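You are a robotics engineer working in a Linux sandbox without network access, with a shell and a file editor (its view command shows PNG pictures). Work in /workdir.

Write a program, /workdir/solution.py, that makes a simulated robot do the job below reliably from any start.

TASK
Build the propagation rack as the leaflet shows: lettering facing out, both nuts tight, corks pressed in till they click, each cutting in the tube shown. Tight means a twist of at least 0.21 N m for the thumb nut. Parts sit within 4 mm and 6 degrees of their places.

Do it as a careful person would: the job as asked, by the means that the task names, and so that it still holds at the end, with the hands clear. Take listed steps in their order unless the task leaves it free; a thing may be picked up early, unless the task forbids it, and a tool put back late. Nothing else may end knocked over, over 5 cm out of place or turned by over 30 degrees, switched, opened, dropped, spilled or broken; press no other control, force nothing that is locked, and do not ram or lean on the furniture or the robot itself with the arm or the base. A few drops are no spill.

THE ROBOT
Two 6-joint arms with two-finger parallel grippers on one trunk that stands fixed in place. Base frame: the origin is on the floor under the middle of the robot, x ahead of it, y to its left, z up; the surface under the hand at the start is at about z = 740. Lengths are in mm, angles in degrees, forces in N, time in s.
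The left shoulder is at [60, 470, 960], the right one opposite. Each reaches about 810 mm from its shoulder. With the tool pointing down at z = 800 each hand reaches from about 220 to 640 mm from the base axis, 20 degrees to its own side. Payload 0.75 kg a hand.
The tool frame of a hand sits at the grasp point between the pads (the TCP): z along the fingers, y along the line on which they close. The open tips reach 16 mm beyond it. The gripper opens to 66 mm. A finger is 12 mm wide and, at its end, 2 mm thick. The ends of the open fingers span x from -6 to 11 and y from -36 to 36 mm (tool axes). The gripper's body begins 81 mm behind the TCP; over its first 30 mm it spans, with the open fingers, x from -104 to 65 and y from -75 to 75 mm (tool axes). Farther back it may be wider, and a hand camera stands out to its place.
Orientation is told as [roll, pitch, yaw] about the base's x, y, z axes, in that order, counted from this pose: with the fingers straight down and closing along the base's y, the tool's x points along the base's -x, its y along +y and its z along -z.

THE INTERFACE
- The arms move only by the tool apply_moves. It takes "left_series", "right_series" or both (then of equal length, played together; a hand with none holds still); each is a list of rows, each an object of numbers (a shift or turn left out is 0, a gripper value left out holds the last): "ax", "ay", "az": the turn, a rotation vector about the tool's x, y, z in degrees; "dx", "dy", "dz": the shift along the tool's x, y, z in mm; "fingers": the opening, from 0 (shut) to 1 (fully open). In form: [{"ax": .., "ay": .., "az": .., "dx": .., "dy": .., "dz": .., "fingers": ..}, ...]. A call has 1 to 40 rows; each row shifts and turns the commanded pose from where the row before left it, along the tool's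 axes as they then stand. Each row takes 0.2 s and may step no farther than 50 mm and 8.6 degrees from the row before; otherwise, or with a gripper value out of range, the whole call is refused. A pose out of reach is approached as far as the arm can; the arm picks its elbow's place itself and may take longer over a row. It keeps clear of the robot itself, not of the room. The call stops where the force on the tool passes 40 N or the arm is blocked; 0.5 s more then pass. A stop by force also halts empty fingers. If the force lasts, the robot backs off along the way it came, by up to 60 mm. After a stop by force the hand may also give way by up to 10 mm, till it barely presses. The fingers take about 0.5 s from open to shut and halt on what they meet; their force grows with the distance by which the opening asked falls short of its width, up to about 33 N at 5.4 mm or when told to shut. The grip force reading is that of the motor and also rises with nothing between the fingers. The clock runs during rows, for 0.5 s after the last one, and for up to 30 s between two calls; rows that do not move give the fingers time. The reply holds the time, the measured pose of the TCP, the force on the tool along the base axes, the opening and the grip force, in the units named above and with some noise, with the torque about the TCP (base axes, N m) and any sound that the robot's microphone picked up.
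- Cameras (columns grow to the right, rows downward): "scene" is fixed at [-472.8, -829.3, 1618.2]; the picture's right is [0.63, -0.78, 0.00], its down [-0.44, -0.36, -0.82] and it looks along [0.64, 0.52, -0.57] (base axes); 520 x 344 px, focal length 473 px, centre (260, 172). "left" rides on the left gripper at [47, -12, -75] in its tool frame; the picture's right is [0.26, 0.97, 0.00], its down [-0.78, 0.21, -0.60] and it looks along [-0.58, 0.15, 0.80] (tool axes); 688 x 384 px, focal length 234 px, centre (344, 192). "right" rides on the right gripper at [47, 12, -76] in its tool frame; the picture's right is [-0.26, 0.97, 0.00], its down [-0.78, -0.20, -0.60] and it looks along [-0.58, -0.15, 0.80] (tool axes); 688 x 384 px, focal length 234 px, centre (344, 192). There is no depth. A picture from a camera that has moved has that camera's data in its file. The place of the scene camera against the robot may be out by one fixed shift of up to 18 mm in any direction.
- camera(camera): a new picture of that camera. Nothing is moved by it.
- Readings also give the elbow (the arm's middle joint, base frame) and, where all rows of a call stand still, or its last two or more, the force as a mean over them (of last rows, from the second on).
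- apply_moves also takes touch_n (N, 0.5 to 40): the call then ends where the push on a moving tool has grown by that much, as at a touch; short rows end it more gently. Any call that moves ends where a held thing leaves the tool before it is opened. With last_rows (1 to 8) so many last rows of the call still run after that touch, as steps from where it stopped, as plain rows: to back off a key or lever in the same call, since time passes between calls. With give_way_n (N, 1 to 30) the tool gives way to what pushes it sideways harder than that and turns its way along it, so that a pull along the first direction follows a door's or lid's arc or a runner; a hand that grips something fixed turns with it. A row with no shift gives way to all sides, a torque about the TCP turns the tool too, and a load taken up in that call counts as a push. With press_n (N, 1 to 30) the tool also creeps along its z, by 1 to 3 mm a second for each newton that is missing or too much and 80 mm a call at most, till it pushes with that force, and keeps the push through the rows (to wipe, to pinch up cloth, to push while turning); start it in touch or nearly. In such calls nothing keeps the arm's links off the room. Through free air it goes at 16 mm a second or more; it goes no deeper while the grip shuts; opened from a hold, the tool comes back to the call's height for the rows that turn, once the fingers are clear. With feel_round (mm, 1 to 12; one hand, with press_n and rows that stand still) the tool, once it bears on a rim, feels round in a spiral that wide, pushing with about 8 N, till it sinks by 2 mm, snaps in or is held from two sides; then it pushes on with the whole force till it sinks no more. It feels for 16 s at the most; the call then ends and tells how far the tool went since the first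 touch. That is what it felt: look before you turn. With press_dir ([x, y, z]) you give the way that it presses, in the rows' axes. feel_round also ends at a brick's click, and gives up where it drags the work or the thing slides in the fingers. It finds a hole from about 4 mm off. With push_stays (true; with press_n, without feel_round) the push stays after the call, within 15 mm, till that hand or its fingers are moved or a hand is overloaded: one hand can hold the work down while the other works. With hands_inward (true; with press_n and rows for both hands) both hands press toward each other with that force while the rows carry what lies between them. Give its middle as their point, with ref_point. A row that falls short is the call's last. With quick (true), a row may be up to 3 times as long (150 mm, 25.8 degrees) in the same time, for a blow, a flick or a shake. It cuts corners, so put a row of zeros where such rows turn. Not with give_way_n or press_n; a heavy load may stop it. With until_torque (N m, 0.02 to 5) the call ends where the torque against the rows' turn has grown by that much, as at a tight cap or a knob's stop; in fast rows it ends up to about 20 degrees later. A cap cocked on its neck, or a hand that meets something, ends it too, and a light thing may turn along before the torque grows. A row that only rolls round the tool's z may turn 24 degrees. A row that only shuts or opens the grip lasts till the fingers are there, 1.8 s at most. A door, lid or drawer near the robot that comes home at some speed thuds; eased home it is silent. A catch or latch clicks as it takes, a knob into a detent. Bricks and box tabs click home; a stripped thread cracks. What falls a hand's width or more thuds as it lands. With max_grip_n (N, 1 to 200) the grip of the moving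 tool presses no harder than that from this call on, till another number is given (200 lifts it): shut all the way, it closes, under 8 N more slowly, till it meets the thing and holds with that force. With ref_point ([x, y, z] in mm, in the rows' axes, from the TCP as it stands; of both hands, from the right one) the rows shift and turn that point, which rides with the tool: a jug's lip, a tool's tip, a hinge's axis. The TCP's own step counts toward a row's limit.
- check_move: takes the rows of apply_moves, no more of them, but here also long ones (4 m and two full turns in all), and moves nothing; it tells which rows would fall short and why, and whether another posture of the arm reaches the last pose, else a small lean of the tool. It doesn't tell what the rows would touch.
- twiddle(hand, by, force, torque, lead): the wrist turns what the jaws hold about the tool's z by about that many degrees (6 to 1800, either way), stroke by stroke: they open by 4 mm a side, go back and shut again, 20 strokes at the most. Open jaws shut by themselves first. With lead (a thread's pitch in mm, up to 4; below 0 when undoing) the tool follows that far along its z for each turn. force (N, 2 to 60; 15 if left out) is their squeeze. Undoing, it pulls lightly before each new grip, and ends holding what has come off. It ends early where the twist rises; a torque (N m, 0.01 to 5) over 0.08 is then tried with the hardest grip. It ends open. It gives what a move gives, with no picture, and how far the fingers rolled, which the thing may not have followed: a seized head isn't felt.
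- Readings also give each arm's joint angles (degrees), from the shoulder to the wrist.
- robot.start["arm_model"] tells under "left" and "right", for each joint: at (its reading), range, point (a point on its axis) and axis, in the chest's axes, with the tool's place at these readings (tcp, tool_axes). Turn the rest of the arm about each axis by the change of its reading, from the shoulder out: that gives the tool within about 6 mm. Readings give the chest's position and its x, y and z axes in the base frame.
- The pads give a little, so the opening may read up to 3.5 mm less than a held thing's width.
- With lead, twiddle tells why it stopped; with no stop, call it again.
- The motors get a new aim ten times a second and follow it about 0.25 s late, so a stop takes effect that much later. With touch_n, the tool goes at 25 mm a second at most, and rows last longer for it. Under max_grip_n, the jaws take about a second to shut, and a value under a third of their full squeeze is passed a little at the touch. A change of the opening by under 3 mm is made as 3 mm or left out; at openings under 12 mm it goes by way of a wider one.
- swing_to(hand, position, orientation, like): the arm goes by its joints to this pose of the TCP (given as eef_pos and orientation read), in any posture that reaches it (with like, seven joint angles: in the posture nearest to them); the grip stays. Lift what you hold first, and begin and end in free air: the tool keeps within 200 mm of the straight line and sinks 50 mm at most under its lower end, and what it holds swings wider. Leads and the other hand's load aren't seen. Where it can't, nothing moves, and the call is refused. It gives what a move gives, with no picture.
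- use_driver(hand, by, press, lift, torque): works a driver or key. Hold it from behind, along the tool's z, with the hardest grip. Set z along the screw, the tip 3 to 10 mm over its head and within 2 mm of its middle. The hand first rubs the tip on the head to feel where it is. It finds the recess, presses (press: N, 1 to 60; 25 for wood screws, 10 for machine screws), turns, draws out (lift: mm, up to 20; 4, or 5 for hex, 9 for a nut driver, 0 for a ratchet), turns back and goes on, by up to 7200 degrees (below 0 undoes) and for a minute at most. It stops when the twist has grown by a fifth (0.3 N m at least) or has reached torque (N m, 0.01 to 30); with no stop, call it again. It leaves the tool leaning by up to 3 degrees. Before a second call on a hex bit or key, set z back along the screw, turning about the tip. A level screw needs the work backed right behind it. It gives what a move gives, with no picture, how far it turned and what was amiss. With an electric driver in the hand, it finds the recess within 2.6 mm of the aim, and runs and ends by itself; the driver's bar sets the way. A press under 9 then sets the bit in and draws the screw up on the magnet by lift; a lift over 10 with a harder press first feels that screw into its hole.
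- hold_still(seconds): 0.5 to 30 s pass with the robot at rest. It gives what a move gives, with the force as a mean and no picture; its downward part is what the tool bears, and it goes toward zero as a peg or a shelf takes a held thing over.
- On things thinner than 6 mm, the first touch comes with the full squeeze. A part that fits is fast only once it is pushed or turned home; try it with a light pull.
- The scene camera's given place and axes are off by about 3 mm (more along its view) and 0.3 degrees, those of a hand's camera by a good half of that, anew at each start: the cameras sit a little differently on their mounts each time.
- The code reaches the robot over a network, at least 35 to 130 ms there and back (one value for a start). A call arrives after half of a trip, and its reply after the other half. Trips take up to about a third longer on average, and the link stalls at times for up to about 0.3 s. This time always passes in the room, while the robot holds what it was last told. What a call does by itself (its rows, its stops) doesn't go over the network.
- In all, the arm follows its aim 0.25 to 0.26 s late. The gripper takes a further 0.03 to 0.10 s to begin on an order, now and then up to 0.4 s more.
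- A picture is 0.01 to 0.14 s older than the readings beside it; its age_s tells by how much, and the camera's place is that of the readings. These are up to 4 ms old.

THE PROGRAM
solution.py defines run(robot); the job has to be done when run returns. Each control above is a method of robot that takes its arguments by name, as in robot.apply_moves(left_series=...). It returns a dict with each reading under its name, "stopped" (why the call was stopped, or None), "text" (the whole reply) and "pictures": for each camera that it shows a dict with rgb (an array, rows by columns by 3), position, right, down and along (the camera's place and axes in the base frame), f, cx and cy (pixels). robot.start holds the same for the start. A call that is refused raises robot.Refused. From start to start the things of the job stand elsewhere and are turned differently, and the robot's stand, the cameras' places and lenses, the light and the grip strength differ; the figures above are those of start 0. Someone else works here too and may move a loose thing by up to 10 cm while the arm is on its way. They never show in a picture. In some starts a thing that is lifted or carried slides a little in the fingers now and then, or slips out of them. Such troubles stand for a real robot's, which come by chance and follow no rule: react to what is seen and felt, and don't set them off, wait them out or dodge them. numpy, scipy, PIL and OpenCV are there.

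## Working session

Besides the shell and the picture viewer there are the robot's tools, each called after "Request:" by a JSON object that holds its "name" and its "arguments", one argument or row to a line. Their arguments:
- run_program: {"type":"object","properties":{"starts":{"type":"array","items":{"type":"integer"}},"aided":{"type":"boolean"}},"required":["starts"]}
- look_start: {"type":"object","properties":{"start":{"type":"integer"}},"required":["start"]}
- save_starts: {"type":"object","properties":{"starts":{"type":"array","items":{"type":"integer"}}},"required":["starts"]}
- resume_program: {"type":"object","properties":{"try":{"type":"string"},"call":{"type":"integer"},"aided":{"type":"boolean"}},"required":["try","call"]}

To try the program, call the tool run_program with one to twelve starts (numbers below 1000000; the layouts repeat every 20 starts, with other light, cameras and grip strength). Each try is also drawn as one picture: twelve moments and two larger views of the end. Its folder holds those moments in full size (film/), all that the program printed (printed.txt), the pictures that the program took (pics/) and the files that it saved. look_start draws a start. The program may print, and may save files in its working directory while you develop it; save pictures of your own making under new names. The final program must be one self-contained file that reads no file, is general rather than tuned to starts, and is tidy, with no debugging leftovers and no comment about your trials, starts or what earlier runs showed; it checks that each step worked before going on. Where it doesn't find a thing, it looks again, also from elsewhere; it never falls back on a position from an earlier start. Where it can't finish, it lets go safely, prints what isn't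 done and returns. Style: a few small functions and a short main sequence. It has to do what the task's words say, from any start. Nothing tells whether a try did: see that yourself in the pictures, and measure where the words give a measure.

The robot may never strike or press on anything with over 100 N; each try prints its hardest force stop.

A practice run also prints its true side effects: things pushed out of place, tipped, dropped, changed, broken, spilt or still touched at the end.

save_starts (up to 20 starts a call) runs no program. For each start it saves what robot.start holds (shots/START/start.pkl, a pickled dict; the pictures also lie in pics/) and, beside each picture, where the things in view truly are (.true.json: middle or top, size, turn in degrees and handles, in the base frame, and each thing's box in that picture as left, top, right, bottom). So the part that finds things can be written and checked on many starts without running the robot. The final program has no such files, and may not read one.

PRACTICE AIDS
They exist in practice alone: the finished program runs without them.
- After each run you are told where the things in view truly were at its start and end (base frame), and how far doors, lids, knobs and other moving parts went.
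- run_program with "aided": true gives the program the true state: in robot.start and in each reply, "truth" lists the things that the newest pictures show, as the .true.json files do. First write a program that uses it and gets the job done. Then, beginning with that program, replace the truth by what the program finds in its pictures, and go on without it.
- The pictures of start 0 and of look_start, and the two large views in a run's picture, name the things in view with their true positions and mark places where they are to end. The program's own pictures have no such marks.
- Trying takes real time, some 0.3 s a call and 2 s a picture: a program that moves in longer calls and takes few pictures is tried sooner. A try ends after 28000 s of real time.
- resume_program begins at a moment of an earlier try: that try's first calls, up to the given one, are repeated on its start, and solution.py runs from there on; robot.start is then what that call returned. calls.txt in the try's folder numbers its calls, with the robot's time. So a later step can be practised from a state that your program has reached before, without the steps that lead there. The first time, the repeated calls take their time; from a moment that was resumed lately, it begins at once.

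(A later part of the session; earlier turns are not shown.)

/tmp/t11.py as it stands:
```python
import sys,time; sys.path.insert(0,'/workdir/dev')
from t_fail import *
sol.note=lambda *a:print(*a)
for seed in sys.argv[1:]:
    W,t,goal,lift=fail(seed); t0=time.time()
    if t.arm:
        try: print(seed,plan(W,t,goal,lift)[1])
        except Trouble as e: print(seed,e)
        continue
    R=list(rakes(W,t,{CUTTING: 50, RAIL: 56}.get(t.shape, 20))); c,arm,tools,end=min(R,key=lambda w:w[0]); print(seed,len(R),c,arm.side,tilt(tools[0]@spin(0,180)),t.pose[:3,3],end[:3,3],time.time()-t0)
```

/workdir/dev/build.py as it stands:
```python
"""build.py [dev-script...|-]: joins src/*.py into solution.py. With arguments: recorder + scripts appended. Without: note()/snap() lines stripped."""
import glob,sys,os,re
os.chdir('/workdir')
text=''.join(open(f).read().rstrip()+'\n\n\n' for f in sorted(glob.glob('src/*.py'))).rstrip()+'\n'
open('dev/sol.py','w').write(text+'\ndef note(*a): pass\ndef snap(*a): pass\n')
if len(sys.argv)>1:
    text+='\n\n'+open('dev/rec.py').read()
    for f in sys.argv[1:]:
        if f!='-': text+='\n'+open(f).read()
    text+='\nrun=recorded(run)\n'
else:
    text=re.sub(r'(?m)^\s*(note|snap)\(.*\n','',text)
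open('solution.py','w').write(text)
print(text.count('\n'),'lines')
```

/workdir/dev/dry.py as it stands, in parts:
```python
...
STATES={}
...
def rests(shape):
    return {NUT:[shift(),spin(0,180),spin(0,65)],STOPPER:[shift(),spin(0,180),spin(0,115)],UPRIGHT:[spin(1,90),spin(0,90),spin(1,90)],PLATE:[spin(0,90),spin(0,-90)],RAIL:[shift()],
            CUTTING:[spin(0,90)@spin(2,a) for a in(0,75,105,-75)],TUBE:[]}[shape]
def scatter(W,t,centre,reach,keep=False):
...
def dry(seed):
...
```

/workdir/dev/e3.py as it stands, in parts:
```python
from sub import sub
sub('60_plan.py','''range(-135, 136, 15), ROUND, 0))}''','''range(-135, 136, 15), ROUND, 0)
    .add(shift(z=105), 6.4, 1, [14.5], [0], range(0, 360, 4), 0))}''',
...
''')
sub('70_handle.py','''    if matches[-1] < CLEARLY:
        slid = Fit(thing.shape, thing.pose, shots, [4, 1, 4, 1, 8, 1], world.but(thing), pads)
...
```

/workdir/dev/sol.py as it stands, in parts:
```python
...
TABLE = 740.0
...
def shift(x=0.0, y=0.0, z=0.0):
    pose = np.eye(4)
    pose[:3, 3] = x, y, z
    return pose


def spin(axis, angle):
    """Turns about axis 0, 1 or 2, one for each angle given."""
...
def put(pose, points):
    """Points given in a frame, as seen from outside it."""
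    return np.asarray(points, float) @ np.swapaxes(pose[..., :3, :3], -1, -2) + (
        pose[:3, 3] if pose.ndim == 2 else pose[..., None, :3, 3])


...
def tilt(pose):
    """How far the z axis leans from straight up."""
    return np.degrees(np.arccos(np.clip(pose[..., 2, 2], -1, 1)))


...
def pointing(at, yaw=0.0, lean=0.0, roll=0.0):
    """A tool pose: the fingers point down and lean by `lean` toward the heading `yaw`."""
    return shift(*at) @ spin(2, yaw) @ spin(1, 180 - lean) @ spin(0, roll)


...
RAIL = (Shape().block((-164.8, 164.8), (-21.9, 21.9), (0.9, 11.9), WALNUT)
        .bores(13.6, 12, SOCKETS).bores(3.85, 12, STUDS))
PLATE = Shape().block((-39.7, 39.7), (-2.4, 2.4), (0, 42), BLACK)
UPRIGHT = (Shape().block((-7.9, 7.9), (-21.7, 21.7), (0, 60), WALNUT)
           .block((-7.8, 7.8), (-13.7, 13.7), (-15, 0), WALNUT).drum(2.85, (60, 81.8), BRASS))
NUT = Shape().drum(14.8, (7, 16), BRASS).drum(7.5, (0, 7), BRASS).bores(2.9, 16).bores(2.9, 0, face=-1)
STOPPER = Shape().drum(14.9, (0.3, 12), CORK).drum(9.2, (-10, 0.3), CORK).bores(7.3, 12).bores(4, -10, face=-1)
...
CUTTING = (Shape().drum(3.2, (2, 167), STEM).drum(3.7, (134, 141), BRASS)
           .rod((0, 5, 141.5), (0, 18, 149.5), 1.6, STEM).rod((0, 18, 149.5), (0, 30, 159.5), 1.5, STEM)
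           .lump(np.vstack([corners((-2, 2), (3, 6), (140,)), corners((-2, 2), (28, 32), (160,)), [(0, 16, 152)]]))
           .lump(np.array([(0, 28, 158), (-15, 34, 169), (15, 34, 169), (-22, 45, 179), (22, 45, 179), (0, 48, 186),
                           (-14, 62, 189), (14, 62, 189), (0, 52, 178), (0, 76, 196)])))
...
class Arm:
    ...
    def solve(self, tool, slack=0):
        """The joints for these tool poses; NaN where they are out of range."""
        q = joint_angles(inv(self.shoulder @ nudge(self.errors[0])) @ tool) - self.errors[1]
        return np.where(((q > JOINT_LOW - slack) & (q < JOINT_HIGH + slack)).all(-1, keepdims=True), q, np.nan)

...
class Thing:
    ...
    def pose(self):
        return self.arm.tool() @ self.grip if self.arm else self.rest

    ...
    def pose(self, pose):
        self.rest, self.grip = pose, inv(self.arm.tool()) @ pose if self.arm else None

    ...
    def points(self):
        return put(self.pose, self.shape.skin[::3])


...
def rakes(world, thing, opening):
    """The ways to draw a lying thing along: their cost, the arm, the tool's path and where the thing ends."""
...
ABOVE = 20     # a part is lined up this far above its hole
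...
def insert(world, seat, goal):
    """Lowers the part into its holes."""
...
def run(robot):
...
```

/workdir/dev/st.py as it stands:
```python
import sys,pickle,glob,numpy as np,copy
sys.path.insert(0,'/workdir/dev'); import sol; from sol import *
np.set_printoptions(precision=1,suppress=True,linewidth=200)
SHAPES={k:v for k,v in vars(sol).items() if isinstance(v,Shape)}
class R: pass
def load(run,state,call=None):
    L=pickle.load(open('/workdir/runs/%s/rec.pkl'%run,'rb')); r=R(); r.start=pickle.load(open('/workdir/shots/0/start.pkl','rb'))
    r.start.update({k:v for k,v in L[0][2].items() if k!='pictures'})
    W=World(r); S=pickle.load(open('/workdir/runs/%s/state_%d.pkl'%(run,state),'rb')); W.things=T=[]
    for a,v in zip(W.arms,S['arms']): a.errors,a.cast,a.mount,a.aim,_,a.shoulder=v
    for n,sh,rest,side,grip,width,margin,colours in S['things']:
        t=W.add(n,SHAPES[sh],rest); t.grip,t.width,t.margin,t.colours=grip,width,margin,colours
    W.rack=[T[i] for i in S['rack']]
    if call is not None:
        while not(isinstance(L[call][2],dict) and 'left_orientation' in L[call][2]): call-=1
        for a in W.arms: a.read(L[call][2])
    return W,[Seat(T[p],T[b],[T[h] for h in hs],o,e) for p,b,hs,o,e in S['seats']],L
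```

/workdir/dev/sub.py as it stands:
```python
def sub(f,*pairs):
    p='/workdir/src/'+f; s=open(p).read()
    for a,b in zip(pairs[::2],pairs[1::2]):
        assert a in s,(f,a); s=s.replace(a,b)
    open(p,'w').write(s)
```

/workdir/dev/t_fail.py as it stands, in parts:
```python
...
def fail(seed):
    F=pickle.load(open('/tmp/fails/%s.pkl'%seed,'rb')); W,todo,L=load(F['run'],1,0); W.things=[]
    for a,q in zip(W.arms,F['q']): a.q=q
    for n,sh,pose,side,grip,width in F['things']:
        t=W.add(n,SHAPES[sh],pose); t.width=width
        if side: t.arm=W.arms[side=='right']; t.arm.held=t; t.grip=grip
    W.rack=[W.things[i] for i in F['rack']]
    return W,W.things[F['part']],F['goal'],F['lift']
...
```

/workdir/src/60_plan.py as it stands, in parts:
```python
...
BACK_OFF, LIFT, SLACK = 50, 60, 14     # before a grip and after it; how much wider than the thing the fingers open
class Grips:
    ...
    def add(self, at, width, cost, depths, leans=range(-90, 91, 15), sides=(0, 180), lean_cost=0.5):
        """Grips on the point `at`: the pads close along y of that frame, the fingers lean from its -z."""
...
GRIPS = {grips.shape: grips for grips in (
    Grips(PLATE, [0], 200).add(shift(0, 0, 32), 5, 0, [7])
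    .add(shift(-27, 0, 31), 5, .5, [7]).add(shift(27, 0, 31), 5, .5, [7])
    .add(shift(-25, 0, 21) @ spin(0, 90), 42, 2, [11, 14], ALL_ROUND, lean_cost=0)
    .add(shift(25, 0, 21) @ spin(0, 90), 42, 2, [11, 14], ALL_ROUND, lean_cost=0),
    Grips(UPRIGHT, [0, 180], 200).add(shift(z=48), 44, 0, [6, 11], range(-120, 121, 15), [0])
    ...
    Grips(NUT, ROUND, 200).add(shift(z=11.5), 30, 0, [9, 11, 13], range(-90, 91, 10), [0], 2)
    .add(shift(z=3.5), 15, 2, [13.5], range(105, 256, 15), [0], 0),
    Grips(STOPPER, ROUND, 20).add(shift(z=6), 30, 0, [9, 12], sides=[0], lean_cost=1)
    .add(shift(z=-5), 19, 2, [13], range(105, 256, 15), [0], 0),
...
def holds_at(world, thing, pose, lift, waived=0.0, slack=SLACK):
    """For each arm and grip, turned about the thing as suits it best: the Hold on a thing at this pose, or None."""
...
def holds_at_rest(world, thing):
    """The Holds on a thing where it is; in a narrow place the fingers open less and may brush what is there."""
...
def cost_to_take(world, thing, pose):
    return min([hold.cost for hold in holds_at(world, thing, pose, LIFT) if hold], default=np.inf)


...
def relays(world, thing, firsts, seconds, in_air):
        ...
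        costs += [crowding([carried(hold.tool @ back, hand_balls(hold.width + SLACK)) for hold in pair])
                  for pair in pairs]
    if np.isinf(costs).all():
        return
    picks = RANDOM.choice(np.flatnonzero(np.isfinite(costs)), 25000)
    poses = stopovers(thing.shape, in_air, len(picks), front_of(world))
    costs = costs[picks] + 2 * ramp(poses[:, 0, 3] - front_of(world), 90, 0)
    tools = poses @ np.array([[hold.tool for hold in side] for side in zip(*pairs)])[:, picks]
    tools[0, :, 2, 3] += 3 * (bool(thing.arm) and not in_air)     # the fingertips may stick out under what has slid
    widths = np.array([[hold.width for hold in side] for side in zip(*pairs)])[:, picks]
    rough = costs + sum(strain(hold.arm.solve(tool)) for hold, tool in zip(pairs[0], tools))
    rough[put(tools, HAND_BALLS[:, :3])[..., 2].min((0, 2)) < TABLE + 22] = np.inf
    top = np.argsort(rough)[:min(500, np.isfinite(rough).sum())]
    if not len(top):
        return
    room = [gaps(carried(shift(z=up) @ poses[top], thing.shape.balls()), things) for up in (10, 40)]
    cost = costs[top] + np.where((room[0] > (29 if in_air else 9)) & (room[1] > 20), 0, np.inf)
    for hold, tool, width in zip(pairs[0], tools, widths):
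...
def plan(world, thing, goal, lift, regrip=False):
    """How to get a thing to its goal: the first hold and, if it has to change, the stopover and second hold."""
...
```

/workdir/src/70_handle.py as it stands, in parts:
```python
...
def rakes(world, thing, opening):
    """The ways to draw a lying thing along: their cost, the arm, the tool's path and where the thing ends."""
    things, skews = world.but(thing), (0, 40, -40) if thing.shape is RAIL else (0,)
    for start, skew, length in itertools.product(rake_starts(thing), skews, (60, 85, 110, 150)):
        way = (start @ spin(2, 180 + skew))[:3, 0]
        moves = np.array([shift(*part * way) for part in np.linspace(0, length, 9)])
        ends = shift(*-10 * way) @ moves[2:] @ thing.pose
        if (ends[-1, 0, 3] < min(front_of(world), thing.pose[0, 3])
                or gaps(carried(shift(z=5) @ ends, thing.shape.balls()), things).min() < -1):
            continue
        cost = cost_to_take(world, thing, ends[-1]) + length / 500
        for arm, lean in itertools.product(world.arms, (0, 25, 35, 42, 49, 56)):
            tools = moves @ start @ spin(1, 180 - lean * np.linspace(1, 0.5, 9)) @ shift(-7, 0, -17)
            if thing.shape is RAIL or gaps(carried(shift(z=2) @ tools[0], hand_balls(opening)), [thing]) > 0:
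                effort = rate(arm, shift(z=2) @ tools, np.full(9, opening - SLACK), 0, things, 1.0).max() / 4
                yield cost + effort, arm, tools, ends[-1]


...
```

```bash
cd /workdir/dev; export OMP_NUM_THREADS=1 OPENBLAS_NUM_THREADS=1; cat > /tmp/e1.py <<'E'
from sub import sub
sub('60_plan.py','''    tools[0, :, 2, 3] += 3 * (bool(thing.arm) and not in_air)     # the fingertips may stick out under what has slid
''','')
sub('70_handle.py','(0, 40, -40) if thing.shape is RAIL else (0,)','(0, 40, -40) if thing.shape in (RAIL, PLATE, UPRIGHT) else (0,)','+ length / 500','+ (length + abs(skew)) / 500')
E
PYTHONPATH=.:$PYTHONPATH python3 /tmp/e1.py; cd ..; python3 dev/build.py -; cd dev; python3 /tmp/t11.py 1011; cat > /tmp/t12.py <<'E'
import sys,time; sys.path.insert(0,'/workdir/dev')
from t_fail import *
W,t,goal,lift=fail('1006'); g=GRIPS[NUT]
print([(w,round(tilt(p@spin(0,180)))) for p,w in zip(g.poses,g.widths)])
g=GRIPS[STOPPER]; print([(w,round(tilt(p@spin(0,180)))) for p,w in zip(g.poses,g.widths)])
for d in((-99,13),(-54,129),(-60,200),(-40,-0)):
    print(d,[min([h.cost for h in holds_at(W,t,shift(*d)@t.pose,LIFT,*k) if h],default=np.inf) for k in((0,14),(.7,8),(1.3,5.5))])
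E
python3 /tmp/t12.py | sed 's/np.float64//g'
```

```text
2300 lines
1011 178 inf left 0.0 [467.7  -5.4 742.7] [469.4 -55.4 742.7] 1.7527885437011719
[((30.0), 90), ((30.0), 90), ((30.0), 90), ((30.0), 80), ((30.0), 80), ((30.0), 80), ((30.0), 70), ((30.0), 70), ((30.0), 70), ((30.0), 60), ((30.0), 60), ((30.0), 60), ((30.0), 50), ((30.0), 50), ((30.0), 50), ((30.0), 40), ((30.0), 40), ((30.0), 40), ((30.0), 30), ((30.0), 30), ((30.0), 30), ((30.0), 20), ((30.0), 20), ((30.0), 20), ((30.0), 10), ((30.0), 10), ((30.0), 10), ((30.0), 0), ((30.0), 0), ((30.0), 0), ((30.0), 10), ((30.0), 10), ((30.0), 10), ((30.0), 20), ((30.0), 20), ((30.0), 20), ((30.0), 30), ((30.0), 30), ((30.0), 30), ((30.0), 40), ((30.0), 40), ((30.0), 40), ((30.0), 50), ((30.0), 50), ((30.0), 50), ((30.0), 60), ((30.0), 60), ((30.0), 60), ((30.0), 70), ((30.0), 70), ((30.0), 70), ((30.0), 80), ((30.0), 80), ((30.0), 80), ((30.0), 90), ((30.0), 90), ((30.0), 90)]
[((30.0), 90), ((30.0), 90), ((30.0), 75), ((30.0), 75), ((30.0), 60), ((30.0), 60), ((30.0), 45), ((30.0), 45), ((30.0), 30), ((30.0), 30), ((30.0), 15), ((30.0), 15), ((30.0), 0), ((30.0), 0), ((30.0), 15), ((30.0), 15), ((30.0), 30), ((30.0), 30), ((30.0), 45), ((30.0), 45), ((30.0), 60), ((30.0), 60), ((30.0), 75), ((30.0), 75), ((30.0), 90), ((30.0), 90), ((19.0), 120), ((19.0), 135), ((19.0), 150), ((19.0), 165), ((19.0), 180), ((19.0), 165), ((19.0), 150), ((19.0), 135), ((19.0), 120), ((19.0), 105)]
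(-99, 13) [inf, inf, inf]
(-54, 129) [inf, inf, inf]
(-60, 200) [inf, inf, inf]
(-40, 0) [inf, inf, inf]
```

```bash
cd /workdir/dev; export OMP_NUM_THREADS=1 OPENBLAS_NUM_THREADS=1; grep -n "Grips(NUT" -A1 ../keep/src_040/60_plan.py; grep -n "room >" ../keep/src_040/60_plan.py; cat > /tmp/e1.py <<'E'
from sub import sub
sub('60_plan.py','''    .add(shift(z=3.5), 15, 2, [13.5], range(105, 256, 15), [0], 0),
''','''    .add(shift(z=11.5), 30, 2, [13], range(120, 241, 15), [0], 0)
    .add(shift(z=3.5), 15, 3, [15], range(105, 256, 15), [0], 0),
''')
E
PYTHONPATH=.:$PYTHONPATH python3 /tmp/e1.py; cd ..; python3 dev/build.py -; cd dev; cat > t_rest.py <<'E'
"""t_rest.py PART: share of random resting poses from which a part has a plan."""
import dry,sys,time; from dry import *
sol.note=lambda *a:None
G=dry.G=np.random.default_rng(int(sys.argv[2])); shape=SHAPES[sys.argv[1]]; g=GRIPS[shape]; print(sys.argv[1],dict(zip(*[x.tolist() for x in np.unique(g.widths,return_counts=True)])))
ALL=rests(shape); N=int(sys.argv[3])
for k,R in enumerate(ALL):
    dry.rests=lambda s:[R]; out=[]
    for i in range(N):
        runs=STATES[sorted(STATES)[G.integers(len(STATES))]]; run=runs[0]
        try: W,todo,L=load(run,{PLATE:1,UPRIGHT:2,RAIL:4,NUT:5,STOPPER:11,CUTTING:15}[shape],0)
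        except FileNotFoundError: continue
        W.things[0].pose=shift(4,0,2)
        for a,sg in zip(W.arms,(1,-1)): a.q=a.solve(pointing((280,sg*430,1070)))
        seat=[s for s in todo if s.part.shape is shape][0]; t=seat.part; f=G.random()
        p=scatter(W,t,f*t.pose[:3,3]+(1-f)*seat.goal()[:3,3]-[40,0,0],110)
        if p is None: continue
        t.pose=p; res=''
        if t.points()[:,2].mean()<TABLE+16 and (cost_to_take(W,t,p)>4 if shape in(CUTTING,RAIL) else not any(holds_at_rest(W,t))):
            c,arm,tools,end=min(rakes(W,t,{CUTTING:50,RAIL:56}.get(shape,20)),key=lambda w:w[0],default=[np.inf]*4)
            if c<cost_to_take(W,t,p): t.pose=end; res='r'
        try: a,stop,b=plan(W,t,seat.goal(),seat.entries[0]+ABOVE); res+='D' if b is None else 'T' if put(stop,shape.skin)[:,2].min()<TABLE+5 else 'A'
        except Trouble: res+='X%s%s%s'%('t' if not any(holds_at_rest(W,t)) else 'p',run[-3:],str(t.points().mean(0).astype(int).tolist()).replace(' ',''))
        out.append(res)
    print(' ',k,round(tilt(R)),*out,flush=True)
E
((python3 t_rest.py NUT 0 14; python3 t_rest.py PLATE 0 14) > /tmp/a.txt 2>&1 & (python3 t_rest.py STOPPER 0 14; python3 t_rest.py UPRIGHT 0 10) > /tmp/b.txt 2>&1; wait); cat /tmp/a.txt /tmp/b.txt
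```

```text
33:    Grips(NUT, ROUND, 200).add(shift(z=11.5), 30, 0, [9, 11, 13], range(-90, 91, 10), [0], 2)
34-    .add(shift(z=3.5), 15, 2, [13.5], range(105, 256, 15), [0], 0),
2301 lines
NUT {15.0: 1, 30.0: 66}
Traceback (most recent call last):
  File "/workdir/dev/t_rest.py", line 15, in <module>
    p=scatter(W,t,f*t.pose[:3,3]+(1-f)*seat.goal()[:3,3]-[40,0,0],110)
  File "/workdir/dev/dry.py", line 92, in scatter
    p=spin(2,G.uniform(-25,25) if keep or t.shape is RAIL else G.uniform(0,360))@R[G.integers(len(R))]
                                                               ^
NameError: name 'G' is not defined
PLATE {5.0: 78, 42.0: 192}
Traceback (most recent call last):
  File "/workdir/dev/t_rest.py", line 15, in <module>
    p=scatter(W,t,f*t.pose[:3,3]+(1-f)*seat.goal()[:3,3]-[40,0,0],110)
  File "/workdir/dev/dry.py", line 92, in scatter
    p=spin(2,G.uniform(-25,25) if keep or t.shape is RAIL else G.uniform(0,360))@R[G.integers(len(R))]
                                                               ^
NameError: name 'G' is not defined
STOPPER {19.0: 10, 30.0: 26}
Traceback (most recent call last):
  File "/workdir/dev/t_rest.py", line 15, in <module>
    p=scatter(W,t,f*t.pose[:3,3]+(1-f)*seat.goal()[:3,3]-[40,0,0],110)
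  File "/workdir/dev/dry.py", line 92, in scatter
    p=spin(2,G.uniform(-25,25) if keep or t.shape is RAIL else G.uniform(0,360))@R[G.integers(len(R))]
                                                               ^
NameError: name 'G' is not defined
UPRIGHT {16.0: 37, 44.0: 82}
Traceback (most recent call last):
  File "/workdir/dev/t_rest.py", line 15, in <module>
    p=scatter(W,t,f*t.pose[:3,3]+(1-f)*seat.goal()[:3,3]-[40,0,0],110)
  File "/workdir/dev/dry.py", line 92, in scatter
    p=spin(2,G.uniform(-25,25) if keep or t.shape is RAIL else G.uniform(0,360))@R[G.integers(len(R))]
                                                               ^
NameError: name 'G' is not defined
```

```bash
cd /workdir; ls; wc -l src/*.py; cat dev/t_rest.py; sed -n 1,200p dev/dry.py
```

```text
cases
dev
keep
pics
runs
shots
solution.py
src
start0
up.py
v
   101 src/00_head.py
    91 src/10_solids.py
   120 src/15_shapes.py
   231 src/20_arm.py
   151 src/30_calib.py
   183 src/40_fit.py
   140 src/45_world.py
   211 src/50_find.py
    54 src/55_survey.py
   127 src/56_all.py
   222 src/60_plan.py
   199 src/70_handle.py
   137 src/80_build.py
    89 src/85_nuts.py
    27 src/86_corks.py
   129 src/90_main.py
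  2212 total
"""t_rest.py PART: share of random resting poses from which a part has a plan."""
import dry,sys,time; from dry import *
sol.note=lambda *a:None
G=dry.G=np.random.default_rng(int(sys.argv[2])); shape=SHAPES[sys.argv[1]]; g=GRIPS[shape]; print(sys.argv[1],dict(zip(*[x.tolist() for x in np.unique(g.widths,return_counts=True)])))
ALL=rests(shape); N=int(sys.argv[3])
for k,R in enumerate(ALL):
    dry.rests=lambda s:[R]; out=[]
    for i in range(N):
        runs=STATES[sorted(STATES)[G.integers(len(STATES))]]; run=runs[0]
        try: W,todo,L=load(run,{PLATE:1,UPRIGHT:2,RAIL:4,NUT:5,STOPPER:11,CUTTING:15}[shape],0)
        except FileNotFoundError: continue
        W.things[0].pose=shift(4,0,2)
        for a,sg in zip(W.arms,(1,-1)): a.q=a.solve(pointing((280,sg*430,1070)))
        seat=[s for s in todo if s.part.shape is shape][0]; t=seat.part; f=G.random()
        p=scatter(W,t,f*t.pose[:3,3]+(1-f)*seat.goal()[:3,3]-[40,0,0],110)
        if p is None: continue
        t.pose=p; res=''
        if t.points()[:,2].mean()<TABLE+16 and (cost_to_take(W,t,p)>4 if shape in(CUTTING,RAIL) else not any(holds_at_rest(W,t))):
            c,arm,tools,end=min(rakes(W,t,{CUTTING:50,RAIL:56}.get(shape,20)),key=lambda w:w[0],default=[np.inf]*4)
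            if c<cost_to_take(W,t,p): t.pose=end; res='r'
        try: a,stop,b=plan(W,t,seat.goal(),seat.entries[0]+ABOVE); res+='D' if b is None else 'T' if put(stop,shape.skin)[:,2].min()<TABLE+5 else 'A'
        except Trouble: res+='X%s%s%s'%('t' if not any(holds_at_rest(W,t)) else 'p',run[-3:],str(t.points().mean(0).astype(int).tolist()).replace(' ',''))
        out.append(res)
    print(' ',k,round(tilt(R)),*out,flush=True)
"""dry.py SEED0 SEED1 [p_move p_slip]: kinematic dry runs with mock perception."""
from st import *
import time,traceback,re,os
STATES={}
for f in sorted(glob.glob('/workdir/runs/04[014]_start*/state_1.pkl')+glob.glob('/workdir/runs/039_start*/state_1.pkl')+glob.glob('/workdir/runs/036_start*/state_1.pkl')):
    run=f.split('/')[-2]; STATES.setdefault(int(run.split('start')[1])%20,[]).append(run)
def gaps(spheres,things):
    c,r=np.ascontiguousarray(spheres[...,:3].reshape(-1,3).T),spheres[...,3].ravel(); gap=np.minimum(c[2]-TABLE-r,30); lo,hi=(c-r).min(1)-30,(c+r).max(1)+30
    for t in things:
        if not t.arm:
            sh=t.shape
            if not hasattr(sh,'mid'): sh.mid=(sh.skin.min(0)+sh.skin.max(0))/2; sh.half=np.ptp(sh.skin,axis=0)/2
            P=t.pose; m=P[:3,:3]@sh.mid+P[:3,3]; h=abs(P[:3,:3])@sh.half
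            if (m+h<lo).any() or (m-h>hi).any(): continue
            l=P[:3,:3].T@(c-P[:3,3:]); b=(abs(l-sh.mid[:,None])-sh.half[:,None]).max(0); near=np.flatnonzero(b-r<gap)
            if len(near): gap[near]=np.minimum(gap[near],np.maximum(distances(sh.solids,l[:,near].T).min(1),b[near])-r[near])
    return gap.reshape(spheres.shape[:-1]).min(-1)
def ball_gaps(some,others):
    c=some[...,:3].reshape(-1,3); d=others[:,:3].astype('f4')@(-2*c.T.astype('f4')); d+=(others[:,:3]**2).sum(1)[:,None].astype('f4'); d+=(c**2).sum(1).astype('f4')
    np.sqrt(np.maximum(d,0,out=d),out=d); d-=others[:,3:].astype('f4'); return (d.min(0).reshape(some.shape[:-1])-some[...,3]).min(-1)
sol.gaps,sol.ball_gaps=gaps,ball_gaps
sol.lead=lambda q,way:np.zeros(6)
LOW,HIGH=np.array([-175,-104,2,-175,-105,-175]),np.array([175,70,178,175,126,175])
class Refused(Exception): pass
def stack(): return '<'.join(f.name for f in traceback.extract_stack()[::-1] if 'sol.py' in f.filename and f.name not in('order','send','move','build','run','install','step','ease_to','through'))[:60]
def local(name):
    f=sys._getframe()
    while f:
        if name in f.f_locals and 'sol.py' in f.f_code.co_filename: return f.f_locals[name]
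        f=f.f_back
class Mock:
    Refused=Refused
    def __init__(s,W):
        s.W=W; s.pose={a.side:a.read_pose.copy() for a in W.arms}; s.width={'left':66.,'right':66.}; s.sq={'left':0,'right':0}; s.heard=None; s.calls=0
    def reply(s,**k):
        r=dict(stopped=None,heard=s.heard,**k); s.heard=None; s.calls+=1
        for side,p in s.pose.items():
            r.update({side+'_eef_pos':p[:3,3],side+'_orientation':Rotation.from_matrix((p@spin(1,180))[:3,:3]).as_euler('xyz',degrees=True),side+'_joint angles':[0]*7,
              side+'_gripper_width':s.width[side],side+'_gripper_force':s.sq[side],side+'_contact_force':[0,0,0],side+'_torque':[0,0,0]})
        return r
    def hold_still(s,seconds): return s.reply()
    def swing_to(s,hand,position,orientation,like):
        p=shift(*position); p[:3,:3]=Rotation.from_euler('xyz',orientation,degrees=True).as_matrix(); p=p@spin(1,180)
        d=norm(p[:3,3]-s.pose[hand][:3,3])
        if d>25: warn('swing %.0f'%d)
        s.check(s.W.arms[hand=='right'],[p]); s.pose[hand]=p; return s.reply()
    def check(s,arm,poses):
        q=joint_angles(inv(arm.shoulder)@np.array(poses))
        if not((q>LOW)&(q<HIGH)).all(): warn('limit'); return 'limit'
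        if abs(np.diff(np.vstack([arm.q,q]),axis=0)).max()>60: warn('jump')
        body=arm.body(q,s.width[arm.side],load=False); o=arm.other
        g=ball_gaps(body,o.body(o.q,load=False)).min()
        if g<14 and not re.match('.*take',stack()) : warn('arms %.0f'%g)
        elif g<5: warn('hands %.0f'%g)
        me=local('thing') or local('part') or local('nut') or local('cork') or local('cutting')
        for t in s.W.but() if gaps(body,s.W.but()).min()<-2.5 else ():
            if t.arm: continue
            g=gaps(body,[t]).min()
            if g<(-2.5 if t is not me else -4.5) and not('push' in stack() or 'turn_along' in stack() or local('part') and local('part').shape is NUT and 'let_go' in stack() or 'tighten' in stack() and 'go<' not in stack()): warn('hand-%s %.0f'%(t.name,g)); break
        if arm.held and 'travel' in stack():
            g=gaps(carried(arm.tool(q)@arm.held.grip,arm.held.shape.balls()),s.W.but()).min()
            if g<0: warn('load %.0f'%g)
            m=put(arm.tool(q)@arm.held.grip,arm.held.shape.skin.mean(0)[None])[:,0]
            if m[:,0].min()<front_of(s.W)-45 and arm.held.name not in EDGE: EDGE.append(arm.held.name); warn('edge %.0f'%(m[:,0].min()-front_of(s.W)))
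    def apply_moves(s,left_series=None,right_series=None,**k):
        side='left' if left_series else 'right'; arm=s.W.arms[side=='right']; poses=[]; p=s.pose[side]
        for row in left_series or right_series:
            st=np.array([row.get(x,0) for x in('dx','dy','dz','ax','ay','az')])
            if not np.isfinite(st).all() or norm(st[:3])>50 or norm(st[3:])>8.6: warn('refused'); raise Refused('row')
            p=p@nudge(st); poses.append(p)
            if 'fingers' in row:
                s.width[side],s.sq[side]=row['fingers']*66,0
                if row['fingers']==0:
                    h=local('hold'); s.width[side],s.sq[side]=(h.width if h else 30)-1,10
        bad=s.check(arm,poses)
        if bad: return s.reply(**{'out of reach':bad})
        s.pose[side]=p; return s.reply()
class MShot:
    def __init__(s,arm): s.arm=arm; s.eye=arm.camera(arm.q)[:3,3]
sol.Shot=MShot
def warn(x):
    x='%s@%s'%(x,stack()); key=re.sub(r' -?\d+','',x)
    if key not in SEEN: SEEN.add(key); OUT.append(x)
def jog(t,sp): t.pose=t.pose@nudge(G.normal(0,1,6)*sp)
LYING=[]
def rests(shape):
    return {NUT:[shift(),spin(0,180),spin(0,65)],STOPPER:[shift(),spin(0,180),spin(0,115)],UPRIGHT:[spin(1,90),spin(0,90),spin(1,90)],PLATE:[spin(0,90),spin(0,-90)],RAIL:[shift()],
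            CUTTING:[spin(0,90)@spin(2,a) for a in(0,75,105,-75)],TUBE:[]}[shape]
def scatter(W,t,centre,reach,keep=False):
    R=[spin(2,0)@shift(*-t.pose[:3,3])@t.pose] if keep else rests(t.shape)
    for _ in range(200 if R else 0):
        p=spin(2,G.uniform(-25,25) if keep or t.shape is RAIL else G.uniform(0,360))@R[G.integers(len(R))]
        if t.shape is RAIL and not keep: p=p@spin(2,90)
        pts=put(p,t.shape.skin); p=shift(*(centre[:2]+G.uniform(-reach,reach,2)*.7-pts.mean(0)[:2]),-pts[:,2].min())@p
        for z in(TABLE,TABLE+9):
            pp=shift(z=z+.3)@p; b=carried(pp,t.shape.balls()); o=W.but(t)
            if gaps(b,o)>=0 and gaps(carried(shift(z=8)@pp,t.shape.balls()),o)>6 and b[:,0].min()>(152 if t.shape is RAIL else front_of(W)-30) and b[:,0].max()<680:
                if z==TABLE or any(distances(x.shape.solids,put(inv(x.pose),pts.mean(0)*[1,1,0]+pp[:3,3]*[1,1,0]-p[:3,3]*[1,1,0]*0+[0,0,z-2])[None]).min()<0 for x in o if x.shape in LIES_FLAT) or gaps(carried(shift(z=-3)@pp,t.shape.balls()),o)<0 : return pp
def confirm(world,t,shots):
    if not t.arm and t not in MOVED and G.random()<PM and t.shape is not TUBE:
        MOVED.append(t); p=scatter(world,t,t.points().mean(0),100,t.shape in(NUT,STOPPER,RAIL))
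        if p is not None: t.pose=p; OUT.append('(moved %s)'%t.name); raise Lost(t)
    if not t.arm: t.pose=shift(*G.normal(0,1,2))@t.pose
sol.confirm=confirm
def see_in_hand(world,t,shots,plays=()):
    check_hold(t)
    if getattr(t,'seen',None) is not t.grip:
        pads=t.arm.tool()@shift(2,0,8); big=G.random()<PS*2
        t.pose=pads@nudge(G.normal(0,1,6)*[1.2,.5,1.2,.3,10 if big else 1.5,.3])@inv(pads)@t.pose; t.seen=t.grip
        if big: OUT.append('(slid %s)'%t.name)
    return [1]*(len(plays)+1)
sol.see_in_hand=see_in_hand; sol.evidence=lambda *a:1; sol.has_entered=lambda *a:True
def see_on_rack(world,seat,arm,shots,fast=False):
    if not fast: seat.part.pose=seat.goal()@spin(2,heading(inv(seat.goal())[:3,:3]@seat.part.pose[:3,0]))
    if seat.part.shape is CUTTING: seat.part.pose=seat.part.pose@shift(z=118)@spin(0,-G.uniform(2,6))@spin(1,G.normal(0,3))@spin(2,G.normal(0,8))@shift(z=-118)
sol.see_on_rack=see_on_rack; sol.look_closer=lambda *a:None; sol.find_all=lambda *a:None
def grope(way,depth,patience): way.step(max(depth-1,0)); return max(depth-1,0)
sol.grope=grope
def stroke(way,tools,twists,free):
    twists.append(turn_along(way,tools,0,len(tools)-1)); return len(twists)>1
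sol.stroke=stroke
def push(self,force,until): self.arm.clicks+=1
Approach.push=push
real_go=sol.go
def go(world,arm,tool,may_ask=True):
    real_go(world,arm,tool,may_ask); t=arm.held
    if t and t.shape is not TUBE and t not in SLIPPED and G.random()<PS:
        p=scatter(world,t,t.points().mean(0)*[1,1,1]+[-40,0,0],110)
        if p is not None:
            SLIPPED.append(t); t.arm=arm.held=None; t.rest=p; world.robot.sq[arm.side]=0; OUT.append('(slip %s %s)'%(t.name,t.points().mean(0).round())); raise Lost(t)
sol.go=go
def note(*a):
    if a[0]=='TROUBLE' and not isinstance(a[2],Lost): OUT.append('!%s: %s [%s] %s'%(a[1],a[2],'<'.join(f.name for f in traceback.extract_tb(a[2].__traceback__)[::-1][1:5]),a[3]))
    if VERB: print(*a)
sol.keep=lambda *a:''; sol.note=note; sol.traceback=traceback; VERB=os.environ.get('V')
def dry(seed):
    global G,OUT,SEEN,MOVED,SLIPPED,EDGE,W
    G=np.random.default_rng(seed); sol.RANDOM=np.random.default_rng(seed); OUT,SEEN,MOVED,SLIPPED,EDGE=[],set(),[],[],[]
    runs=STATES[sorted(STATES)[seed%len(STATES)]]; run=runs[G.integers(len(runs))]
    W,todo,L=load(run,1,0); W.things[0].pose=shift(4,0,2); t0=time.process_time()
    for a,sg in zip(W.arms,(1,-1)): a.q=a.solve(pointing((280,sg*430,1070))); a.aim=a.read_pose=a.shoulder@link_poses(a.q)[2]; a.width=66
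    W.robot=M=Mock(W)
    for a in W.arms: a.robot=M
    ok='ok'
    try:
        work_through(W,todo)
        clear_hands(W)
    except Exception as e:
        seat=max(todo,key=lambda s:s.failures) if todo else Seat(W.things[-1],W.rack[0],[W.rack[0]],(0,0,0),[0])
        ok='FAIL %s (%s)'%(e,seat.part.name); name={v:k for k,v in SHAPES.items()}; I=W.things.index; os.makedirs('/tmp/fails',exist_ok=True)
        pickle.dump(dict(run=run,things=[(t.name,name[t.shape],t.pose,t.arm and t.arm.side,t.grip,t.width) for t in W.things],rack=[I(t) for t in W.rack],part=I(seat.part),goal=seat.goal(),lift=seat.entries[0]+ABOVE,q=[a.q for a in W.arms]),open('/tmp/fails/%d.pkl'%seed,'wb'))
    out=[]
    for x in OUT:
        if out and out[-1][0]==x: out[-1][1]+=1
        else: out.append([x,1])
    print(seed,run,'%.0fs'%(time.process_time()-t0),ok,'|','; '.join(x+(' x%d'%n if n>1 else '') for x,n in out),flush=True)
if __name__=='__main__':
    PM,PS=map(float,(sys.argv[3:]+[0,0])[:2])
    for seed in range(int(sys.argv[1]),int(sys.argv[2])): dry(seed)
```

```bash
cd /workdir; cat src/60_plan.py
```

```text
# ---------------------------------------------------------------- choosing grips

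BACK_OFF, LIFT, SLACK = 50, 60, 14     # before a grip and after it; how much wider than the thing the fingers open


class Grips:
    """The ways to hold a shape: the tool's pose in its frame, the width between the pads, and a cost."""

    def __init__(self, shape, turns, force):
        self.shape, self.turns, self.force = shape, spin(2, np.array(turns)), force
        self.poses, self.widths, self.costs = np.zeros((0, 4, 4)), np.zeros(0), np.zeros(0)

    def add(self, at, width, cost, depths, leans=range(-90, 91, 15), sides=(0, 180), lean_cost=0.5):
        """Grips on the point `at`: the pads close along y of that frame, the fingers lean from its -z."""
        for side, lean, depth in itertools.product(sides, leans, depths):
            pose = at @ spin(2, side) @ spin(1, 180 - lean) @ shift(-2, 0, -depth)
            room = min(self.room(pose @ shift(z=-back), width + SLACK) for back in (0, 12))
            if room > 1 and self.room(pose, width + 4) > -0.5:
                extra = lean_cost * (lean / 45) ** 2 + 0.12 * (depth - depths[0]) + 1.5 * max(4 - room, 0)
                self.poses, self.widths = np.concatenate([self.poses, [pose]]), np.r_[self.widths, width]
                self.costs = np.r_[self.costs, cost + extra]
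        return self

    def room(self, pose, width):
        """How far the hand, opened so wide, stays from the shape."""
        spheres = carried(pose, hand_balls(width))
        return (distances(self.shape.solids, spheres[:, :3]).min(1) - spheres[:, 3]).min()


ROUND, ALL_ROUND = range(0, 360, 15), range(-180, 180, 15)
GRIPS = {grips.shape: grips for grips in (
    Grips(PLATE, [0], 200).add(shift(0, 0, 32), 5, 0, [7])
    .add(shift(-27, 0, 31), 5, .5, [7]).add(shift(27, 0, 31), 5, .5, [7])
    .add(shift(-25, 0, 21) @ spin(0, 90), 42, 2, [11, 14], ALL_ROUND, lean_cost=0)
    .add(shift(25, 0, 21) @ spin(0, 90), 42, 2, [11, 14], ALL_ROUND, lean_cost=0),
    Grips(UPRIGHT, [0, 180], 200).add(shift(z=48), 44, 0, [6, 11], range(-120, 121, 15), [0])
    .add(shift(z=48), 16, .2, [6], sides=[90]).add(shift(z=14), 44, 1, [6, 11], ALL_ROUND, [0], 0)
    .add(shift(z=12), 16, 1, [6], ALL_ROUND, [90], 0),
    Grips(RAIL, [0, 180], 200).add(shift(z=7), 44, 0, [11, 12.5, 14], range(-60, 61, 10), [0], 1),
    Grips(NUT, ROUND, 200).add(shift(z=11.5), 30, 0, [9, 11, 13], range(-90, 91, 10), [0], 2)
    .add(shift(z=11.5), 30, 2, [13], range(120, 241, 15), [0], 0)
    .add(shift(z=3.5), 15, 3, [15], range(105, 256, 15), [0], 0),
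    Grips(STOPPER, ROUND, 20).add(shift(z=6), 30, 0, [9, 12], sides=[0], lean_cost=1)
    .add(shift(z=-5), 19, 2, [13], range(105, 256, 15), [0], 0),
    Grips(TUBE, ROUND, 20).add(shift(z=101), 25, 0, [9], sides=[0])
    .add(shift(z=55), 25, 1, [5], range(-120, 121, 15), [0], 0),
    Grips(CUTTING, [0], 8).add(shift(z=156), 6.4, 0, [8, 12, 14.5], range(-105, 106, 15), range(0, 360, 10), 0.3)
    .add(shift(z=161), 6.4, .4, [12, 14.5], range(-105, 106, 15), range(0, 360, 10), 0.3)
    .add(shift(z=105), 6.4, 1, [8, 12, 14.5], range(-135, 136, 15), ROUND, 0)
    .add(shift(z=55), 6.4, 1.5, [8, 14.5], range(-135, 136, 15), ROUND, 0))}


def rate(arm, tools, widths, lift, things, waived=0.0, slack=SLACK):
    """What it costs to come to these tool poses with open fingers, to shut them and to rise again.
    A share of the least room that this needs may be waived."""
    ways = np.array([tools, shift(z=5) @ tools, tools @ shift(z=-18), tools @ shift(z=-BACK_OFF),
                     shift(z=lift / 2) @ tools, shift(z=lift) @ tools])
    q = arm.solve(ways, 8 * waived)
    cost = strain(q).max(0) + (tilt(tools @ spin(0, 180)) / 90) ** 2 * 0.5
    for width in np.unique(widths):
        some = np.isfinite(cost) & (widths == width)
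        for way, (least, weight) in enumerate([(-1, 1), (1, 4), (2, 3), (7, 2), (2, 2), (6, 2)]):
            if some.any():
                gap = gaps(arm.body(q[way, some], min(width + slack * (way > 0), OPENING), load=False), things)
                tightness = 1 / np.maximum(gap, 1) if way else ramp(gap, 1, -1)
                cost[some] += np.where(gap > least - waived * abs(least), weight * tightness, np.inf)
                some &= np.isfinite(cost)
    return cost


RESTS = {NUT: [shift(z=0)], STOPPER: [shift(z=10.3)], RAIL: [shift()],
         UPRIGHT: [shift(z=8) @ spin(1, 90) @ shift(z=-30), shift(z=15)]}     # how a thing may be put down on the table


def front_of(world):
    """Nearer to the robot than this, a thing that slips may fall off the table."""
    return max(world.rack[0].pose[0, 3] - 190, 240)


def stopovers(shape, in_air, count, front):
    """Random poses that both arms may reach, in the air or on the table."""
    poses = spin(2, RANDOM.uniform(0, 360, count))
    if not in_air:
        poses = poses @ RANDOM.choice(RESTS[shape], count) @ RANDOM.choice(GRIPS[shape].turns, count)
        poses[:, :3, 3] += RANDOM.uniform([front, -220, TABLE], [520, 220, TABLE], (count, 3))
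        return poses
    if shape is not TUBE:
        leans = np.degrees(np.arccos(RANDOM.uniform(-1, 1, count)))
        poses = poses @ spin(0, leans) @ spin(2, RANDOM.uniform(0, 360, count))
    poses[:, :3, 3] = RANDOM.uniform([front + 20, -90, 860], [front + 180, 90, 1000], (count, 3))
    return poses @ shift(*-shape.skin.mean(0))


class Hold:
    """A way for an arm to hold a thing; `tool` is the tool's pose in the thing's frame."""

    def __init__(self, arm, tool, width, cost=0.0, slack=SLACK):
        self.arm, self.tool, self.width, self.cost, self.slack = arm, tool, width, cost, slack


def holds_at(world, thing, pose, lift, waived=0.0, slack=SLACK):
    """For each arm and grip, turned about the thing as suits it best: the Hold on a thing at this pose, or None."""
    grips, holds = GRIPS[thing.shape], []
    tools = (pose @ grips.turns[:, None] @ grips.poses).reshape(-1, 4, 4)
    widths = np.tile(grips.widths, len(grips.turns))
    for arm in world.arms:
        costs = rate(arm, tools, widths, lift, world.but(thing), waived, slack).reshape(len(grips.turns), -1)
        best = zip(grips.turns[costs.argmin(0)] @ grips.poses, grips.widths, costs.min(0) + grips.costs / 2)
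        holds += [Hold(arm, tool, width, cost, slack) if cost < np.inf else None for tool, width, cost in best]
    return holds


def holds_at_rest(world, thing):
    """The Holds on a thing where it is; in a narrow place the fingers open less and may brush what is there."""
    for waived, slack in ((0, SLACK), (0.7, 8), (1.3, 5.5)):
        holds = holds_at(world, thing, thing.pose, LIFT, waived, slack)
        if any(holds):
            break
    return holds


def cost_to_take(world, thing, pose):
    return min([hold.cost for hold in holds_at(world, thing, pose, LIFT) if hold], default=np.inf)


def drawn(holds, count, turns):
    """Random picks of these holds, the cheaper ones more often, each turned at random about the thing's axis."""
    chance = np.exp(-np.array([hold.cost for hold in holds]) / 2)
    return [Hold(hold.arm, turn @ hold.tool, hold.width, hold.cost, hold.slack)
            for hold, turn in zip(RANDOM.choice(holds, count, p=chance / chance.sum()), RANDOM.choice(turns, count))]


def crowding(bodies):
    """What it costs that two hands come so near in a handover; each body is given at its grip and drawn back."""
    gap = min(ball_gaps(bodies[0], bodies[1][0]).min(), ball_gaps(bodies[1], bodies[0][0]).min())
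    return 25 / gap if gap > 9 else np.inf


def relays(world, thing, firsts, seconds, in_air):
    """Stopovers where the thing can change from one of the first holds to one of the second, the best first:
    the cost, the first hold, the thing's pose there and the second hold."""
    things, back = world.but(thing), np.array([shift(z=-z) for z in (0, 20, BACK_OFF)])
    pairs = list(zip(drawn(firsts, 700, [shift()]), drawn(seconds, 700, GRIPS[thing.shape].turns)))
    costs = np.array([first.cost + second.cost for first, second in pairs])
    if in_air:
        costs += [crowding([carried(hold.tool @ back, hand_balls(hold.width + SLACK)) for hold in pair])
                  for pair in pairs]
    if np.isinf(costs).all():
        return
    picks = RANDOM.choice(np.flatnonzero(np.isfinite(costs)), 25000)
    poses = stopovers(thing.shape, in_air, len(picks), front_of(world))
    costs = costs[picks] + 2 * ramp(poses[:, 0, 3] - front_of(world), 90, 0)
    tools = poses @ np.array([[hold.tool for hold in side] for side in zip(*pairs)])[:, picks]
    widths = np.array([[hold.width for hold in side] for side in zip(*pairs)])[:, picks]
    rough = costs + sum(strain(hold.arm.solve(tool)) for hold, tool in zip(pairs[0], tools))
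    rough[put(tools, HAND_BALLS[:, :3])[..., 2].min((0, 2)) < TABLE + 22] = np.inf
    top = np.argsort(rough)[:min(500, np.isfinite(rough).sum())]
    if not len(top):
        return
    room = [gaps(carried(shift(z=up) @ poses[top], thing.shape.balls()), things) for up in (10, 40)]
    cost = costs[top] + np.where((room[0] > (29 if in_air else 9)) & (room[1] > 20), 0, np.inf)
    for hold, tool, width in zip(pairs[0], tools, widths):
        cost += rate(hold.arm, tool[top], width[top], 0 if in_air else LIFT, things)
    for total, i in sorted(zip(cost, top))[:min(150, np.isfinite(cost).sum())]:
        pair = pairs[picks[i]]
        bodies = [hold.arm.body(hold.arm.solve(poses[i] @ hold.tool @ back), hold.width + SLACK, load=False)
                  for hold in pair]
        if not in_air or np.isfinite(crowding(bodies)):
            yield total, pair[0], poses[i], pair[1]


def best_relays(world, thing, firsts, seconds, count=1):
    ways = []
    for giver, taker, in_air in itertools.product(world.arms, world.arms, (False, True)):
        sides = [[hold for hold in holds if hold and hold.arm is arm]
                 for arm, holds in ((giver, firsts), (taker, seconds))]
        if all(sides) and (giver is not taker if in_air else thing.shape in RESTS):
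            ways += itertools.islice(relays(world, thing, *sides, in_air), count)
    return sorted(ways, key=lambda way: way[0])


def middle_holds(world, thing, lasts):
    """Holds from which the thing can be changed to one of the last ones."""
    grips = GRIPS[thing.shape]
    holds = [Hold(arm, tool, width) for arm in world.arms for tool, width in zip(grips.poses, grips.widths)]
    ways = best_relays(world, thing, holds, lasts, 150)
    return [Hold(hold.arm, hold.tool, hold.width, cost) for cost, hold, _, _ in ways]


def goal_for_hold(world, thing, goal, lift):
    """The goal, turned as suits the hand that holds the thing, and the cost of that.
    A grip is never quite as planned, so a little less room will do."""
    arm, poses = thing.arm, goal @ GRIPS[thing.shape].turns
    tools = poses @ inv(thing.grip)
    costs = rate(arm, tools, np.full(len(poses), thing.width), lift, world.but(thing), 0.45)
    for i in np.argsort(costs)[:np.isfinite(costs).sum()]:
        if route(arm, arm.reach(shift(z=lift) @ tools[i]), world.but()):
            return poses[i], costs[i]
    return goal, np.inf


def plan(world, thing, goal, lift, regrip=False):
    """How to get a thing to its goal: the first hold and, if it has to change, the stopover and second hold."""
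    if thing.arm:
        firsts = [Hold(thing.arm, inv(thing.grip), thing.width)]
        cost, first = np.inf if regrip else goal_for_hold(world, thing, goal, lift)[1] / 4, firsts[0]
    if not thing.arm or cost > 6:
        lasts = holds_at(world, thing, goal, lift)
    if not thing.arm:
        firsts = holds_at_rest(world, thing)
        cost, first = min(((a.cost + b.cost, a) for a, b in zip(firsts, lasts) if a and b),
                          key=lambda way: way[0], default=(np.inf, None))
    ways = best_relays(world, thing, firsts, lasts) if cost > 6 else []
    if cost > 12 and not ways:
        ways = best_relays(world, thing, firsts, middle_holds(world, thing, lasts))
        note("  two relays")
    note("  plan", thing.name, cost, ways[0][0] if ways else np.inf)
    if ways and ways[0][0] + 1 < cost:
        return ways[0][1:]
    if cost == np.inf:
        raise Trouble("no grip brings the %s to its place" % thing.name)
    return first, None, None
```

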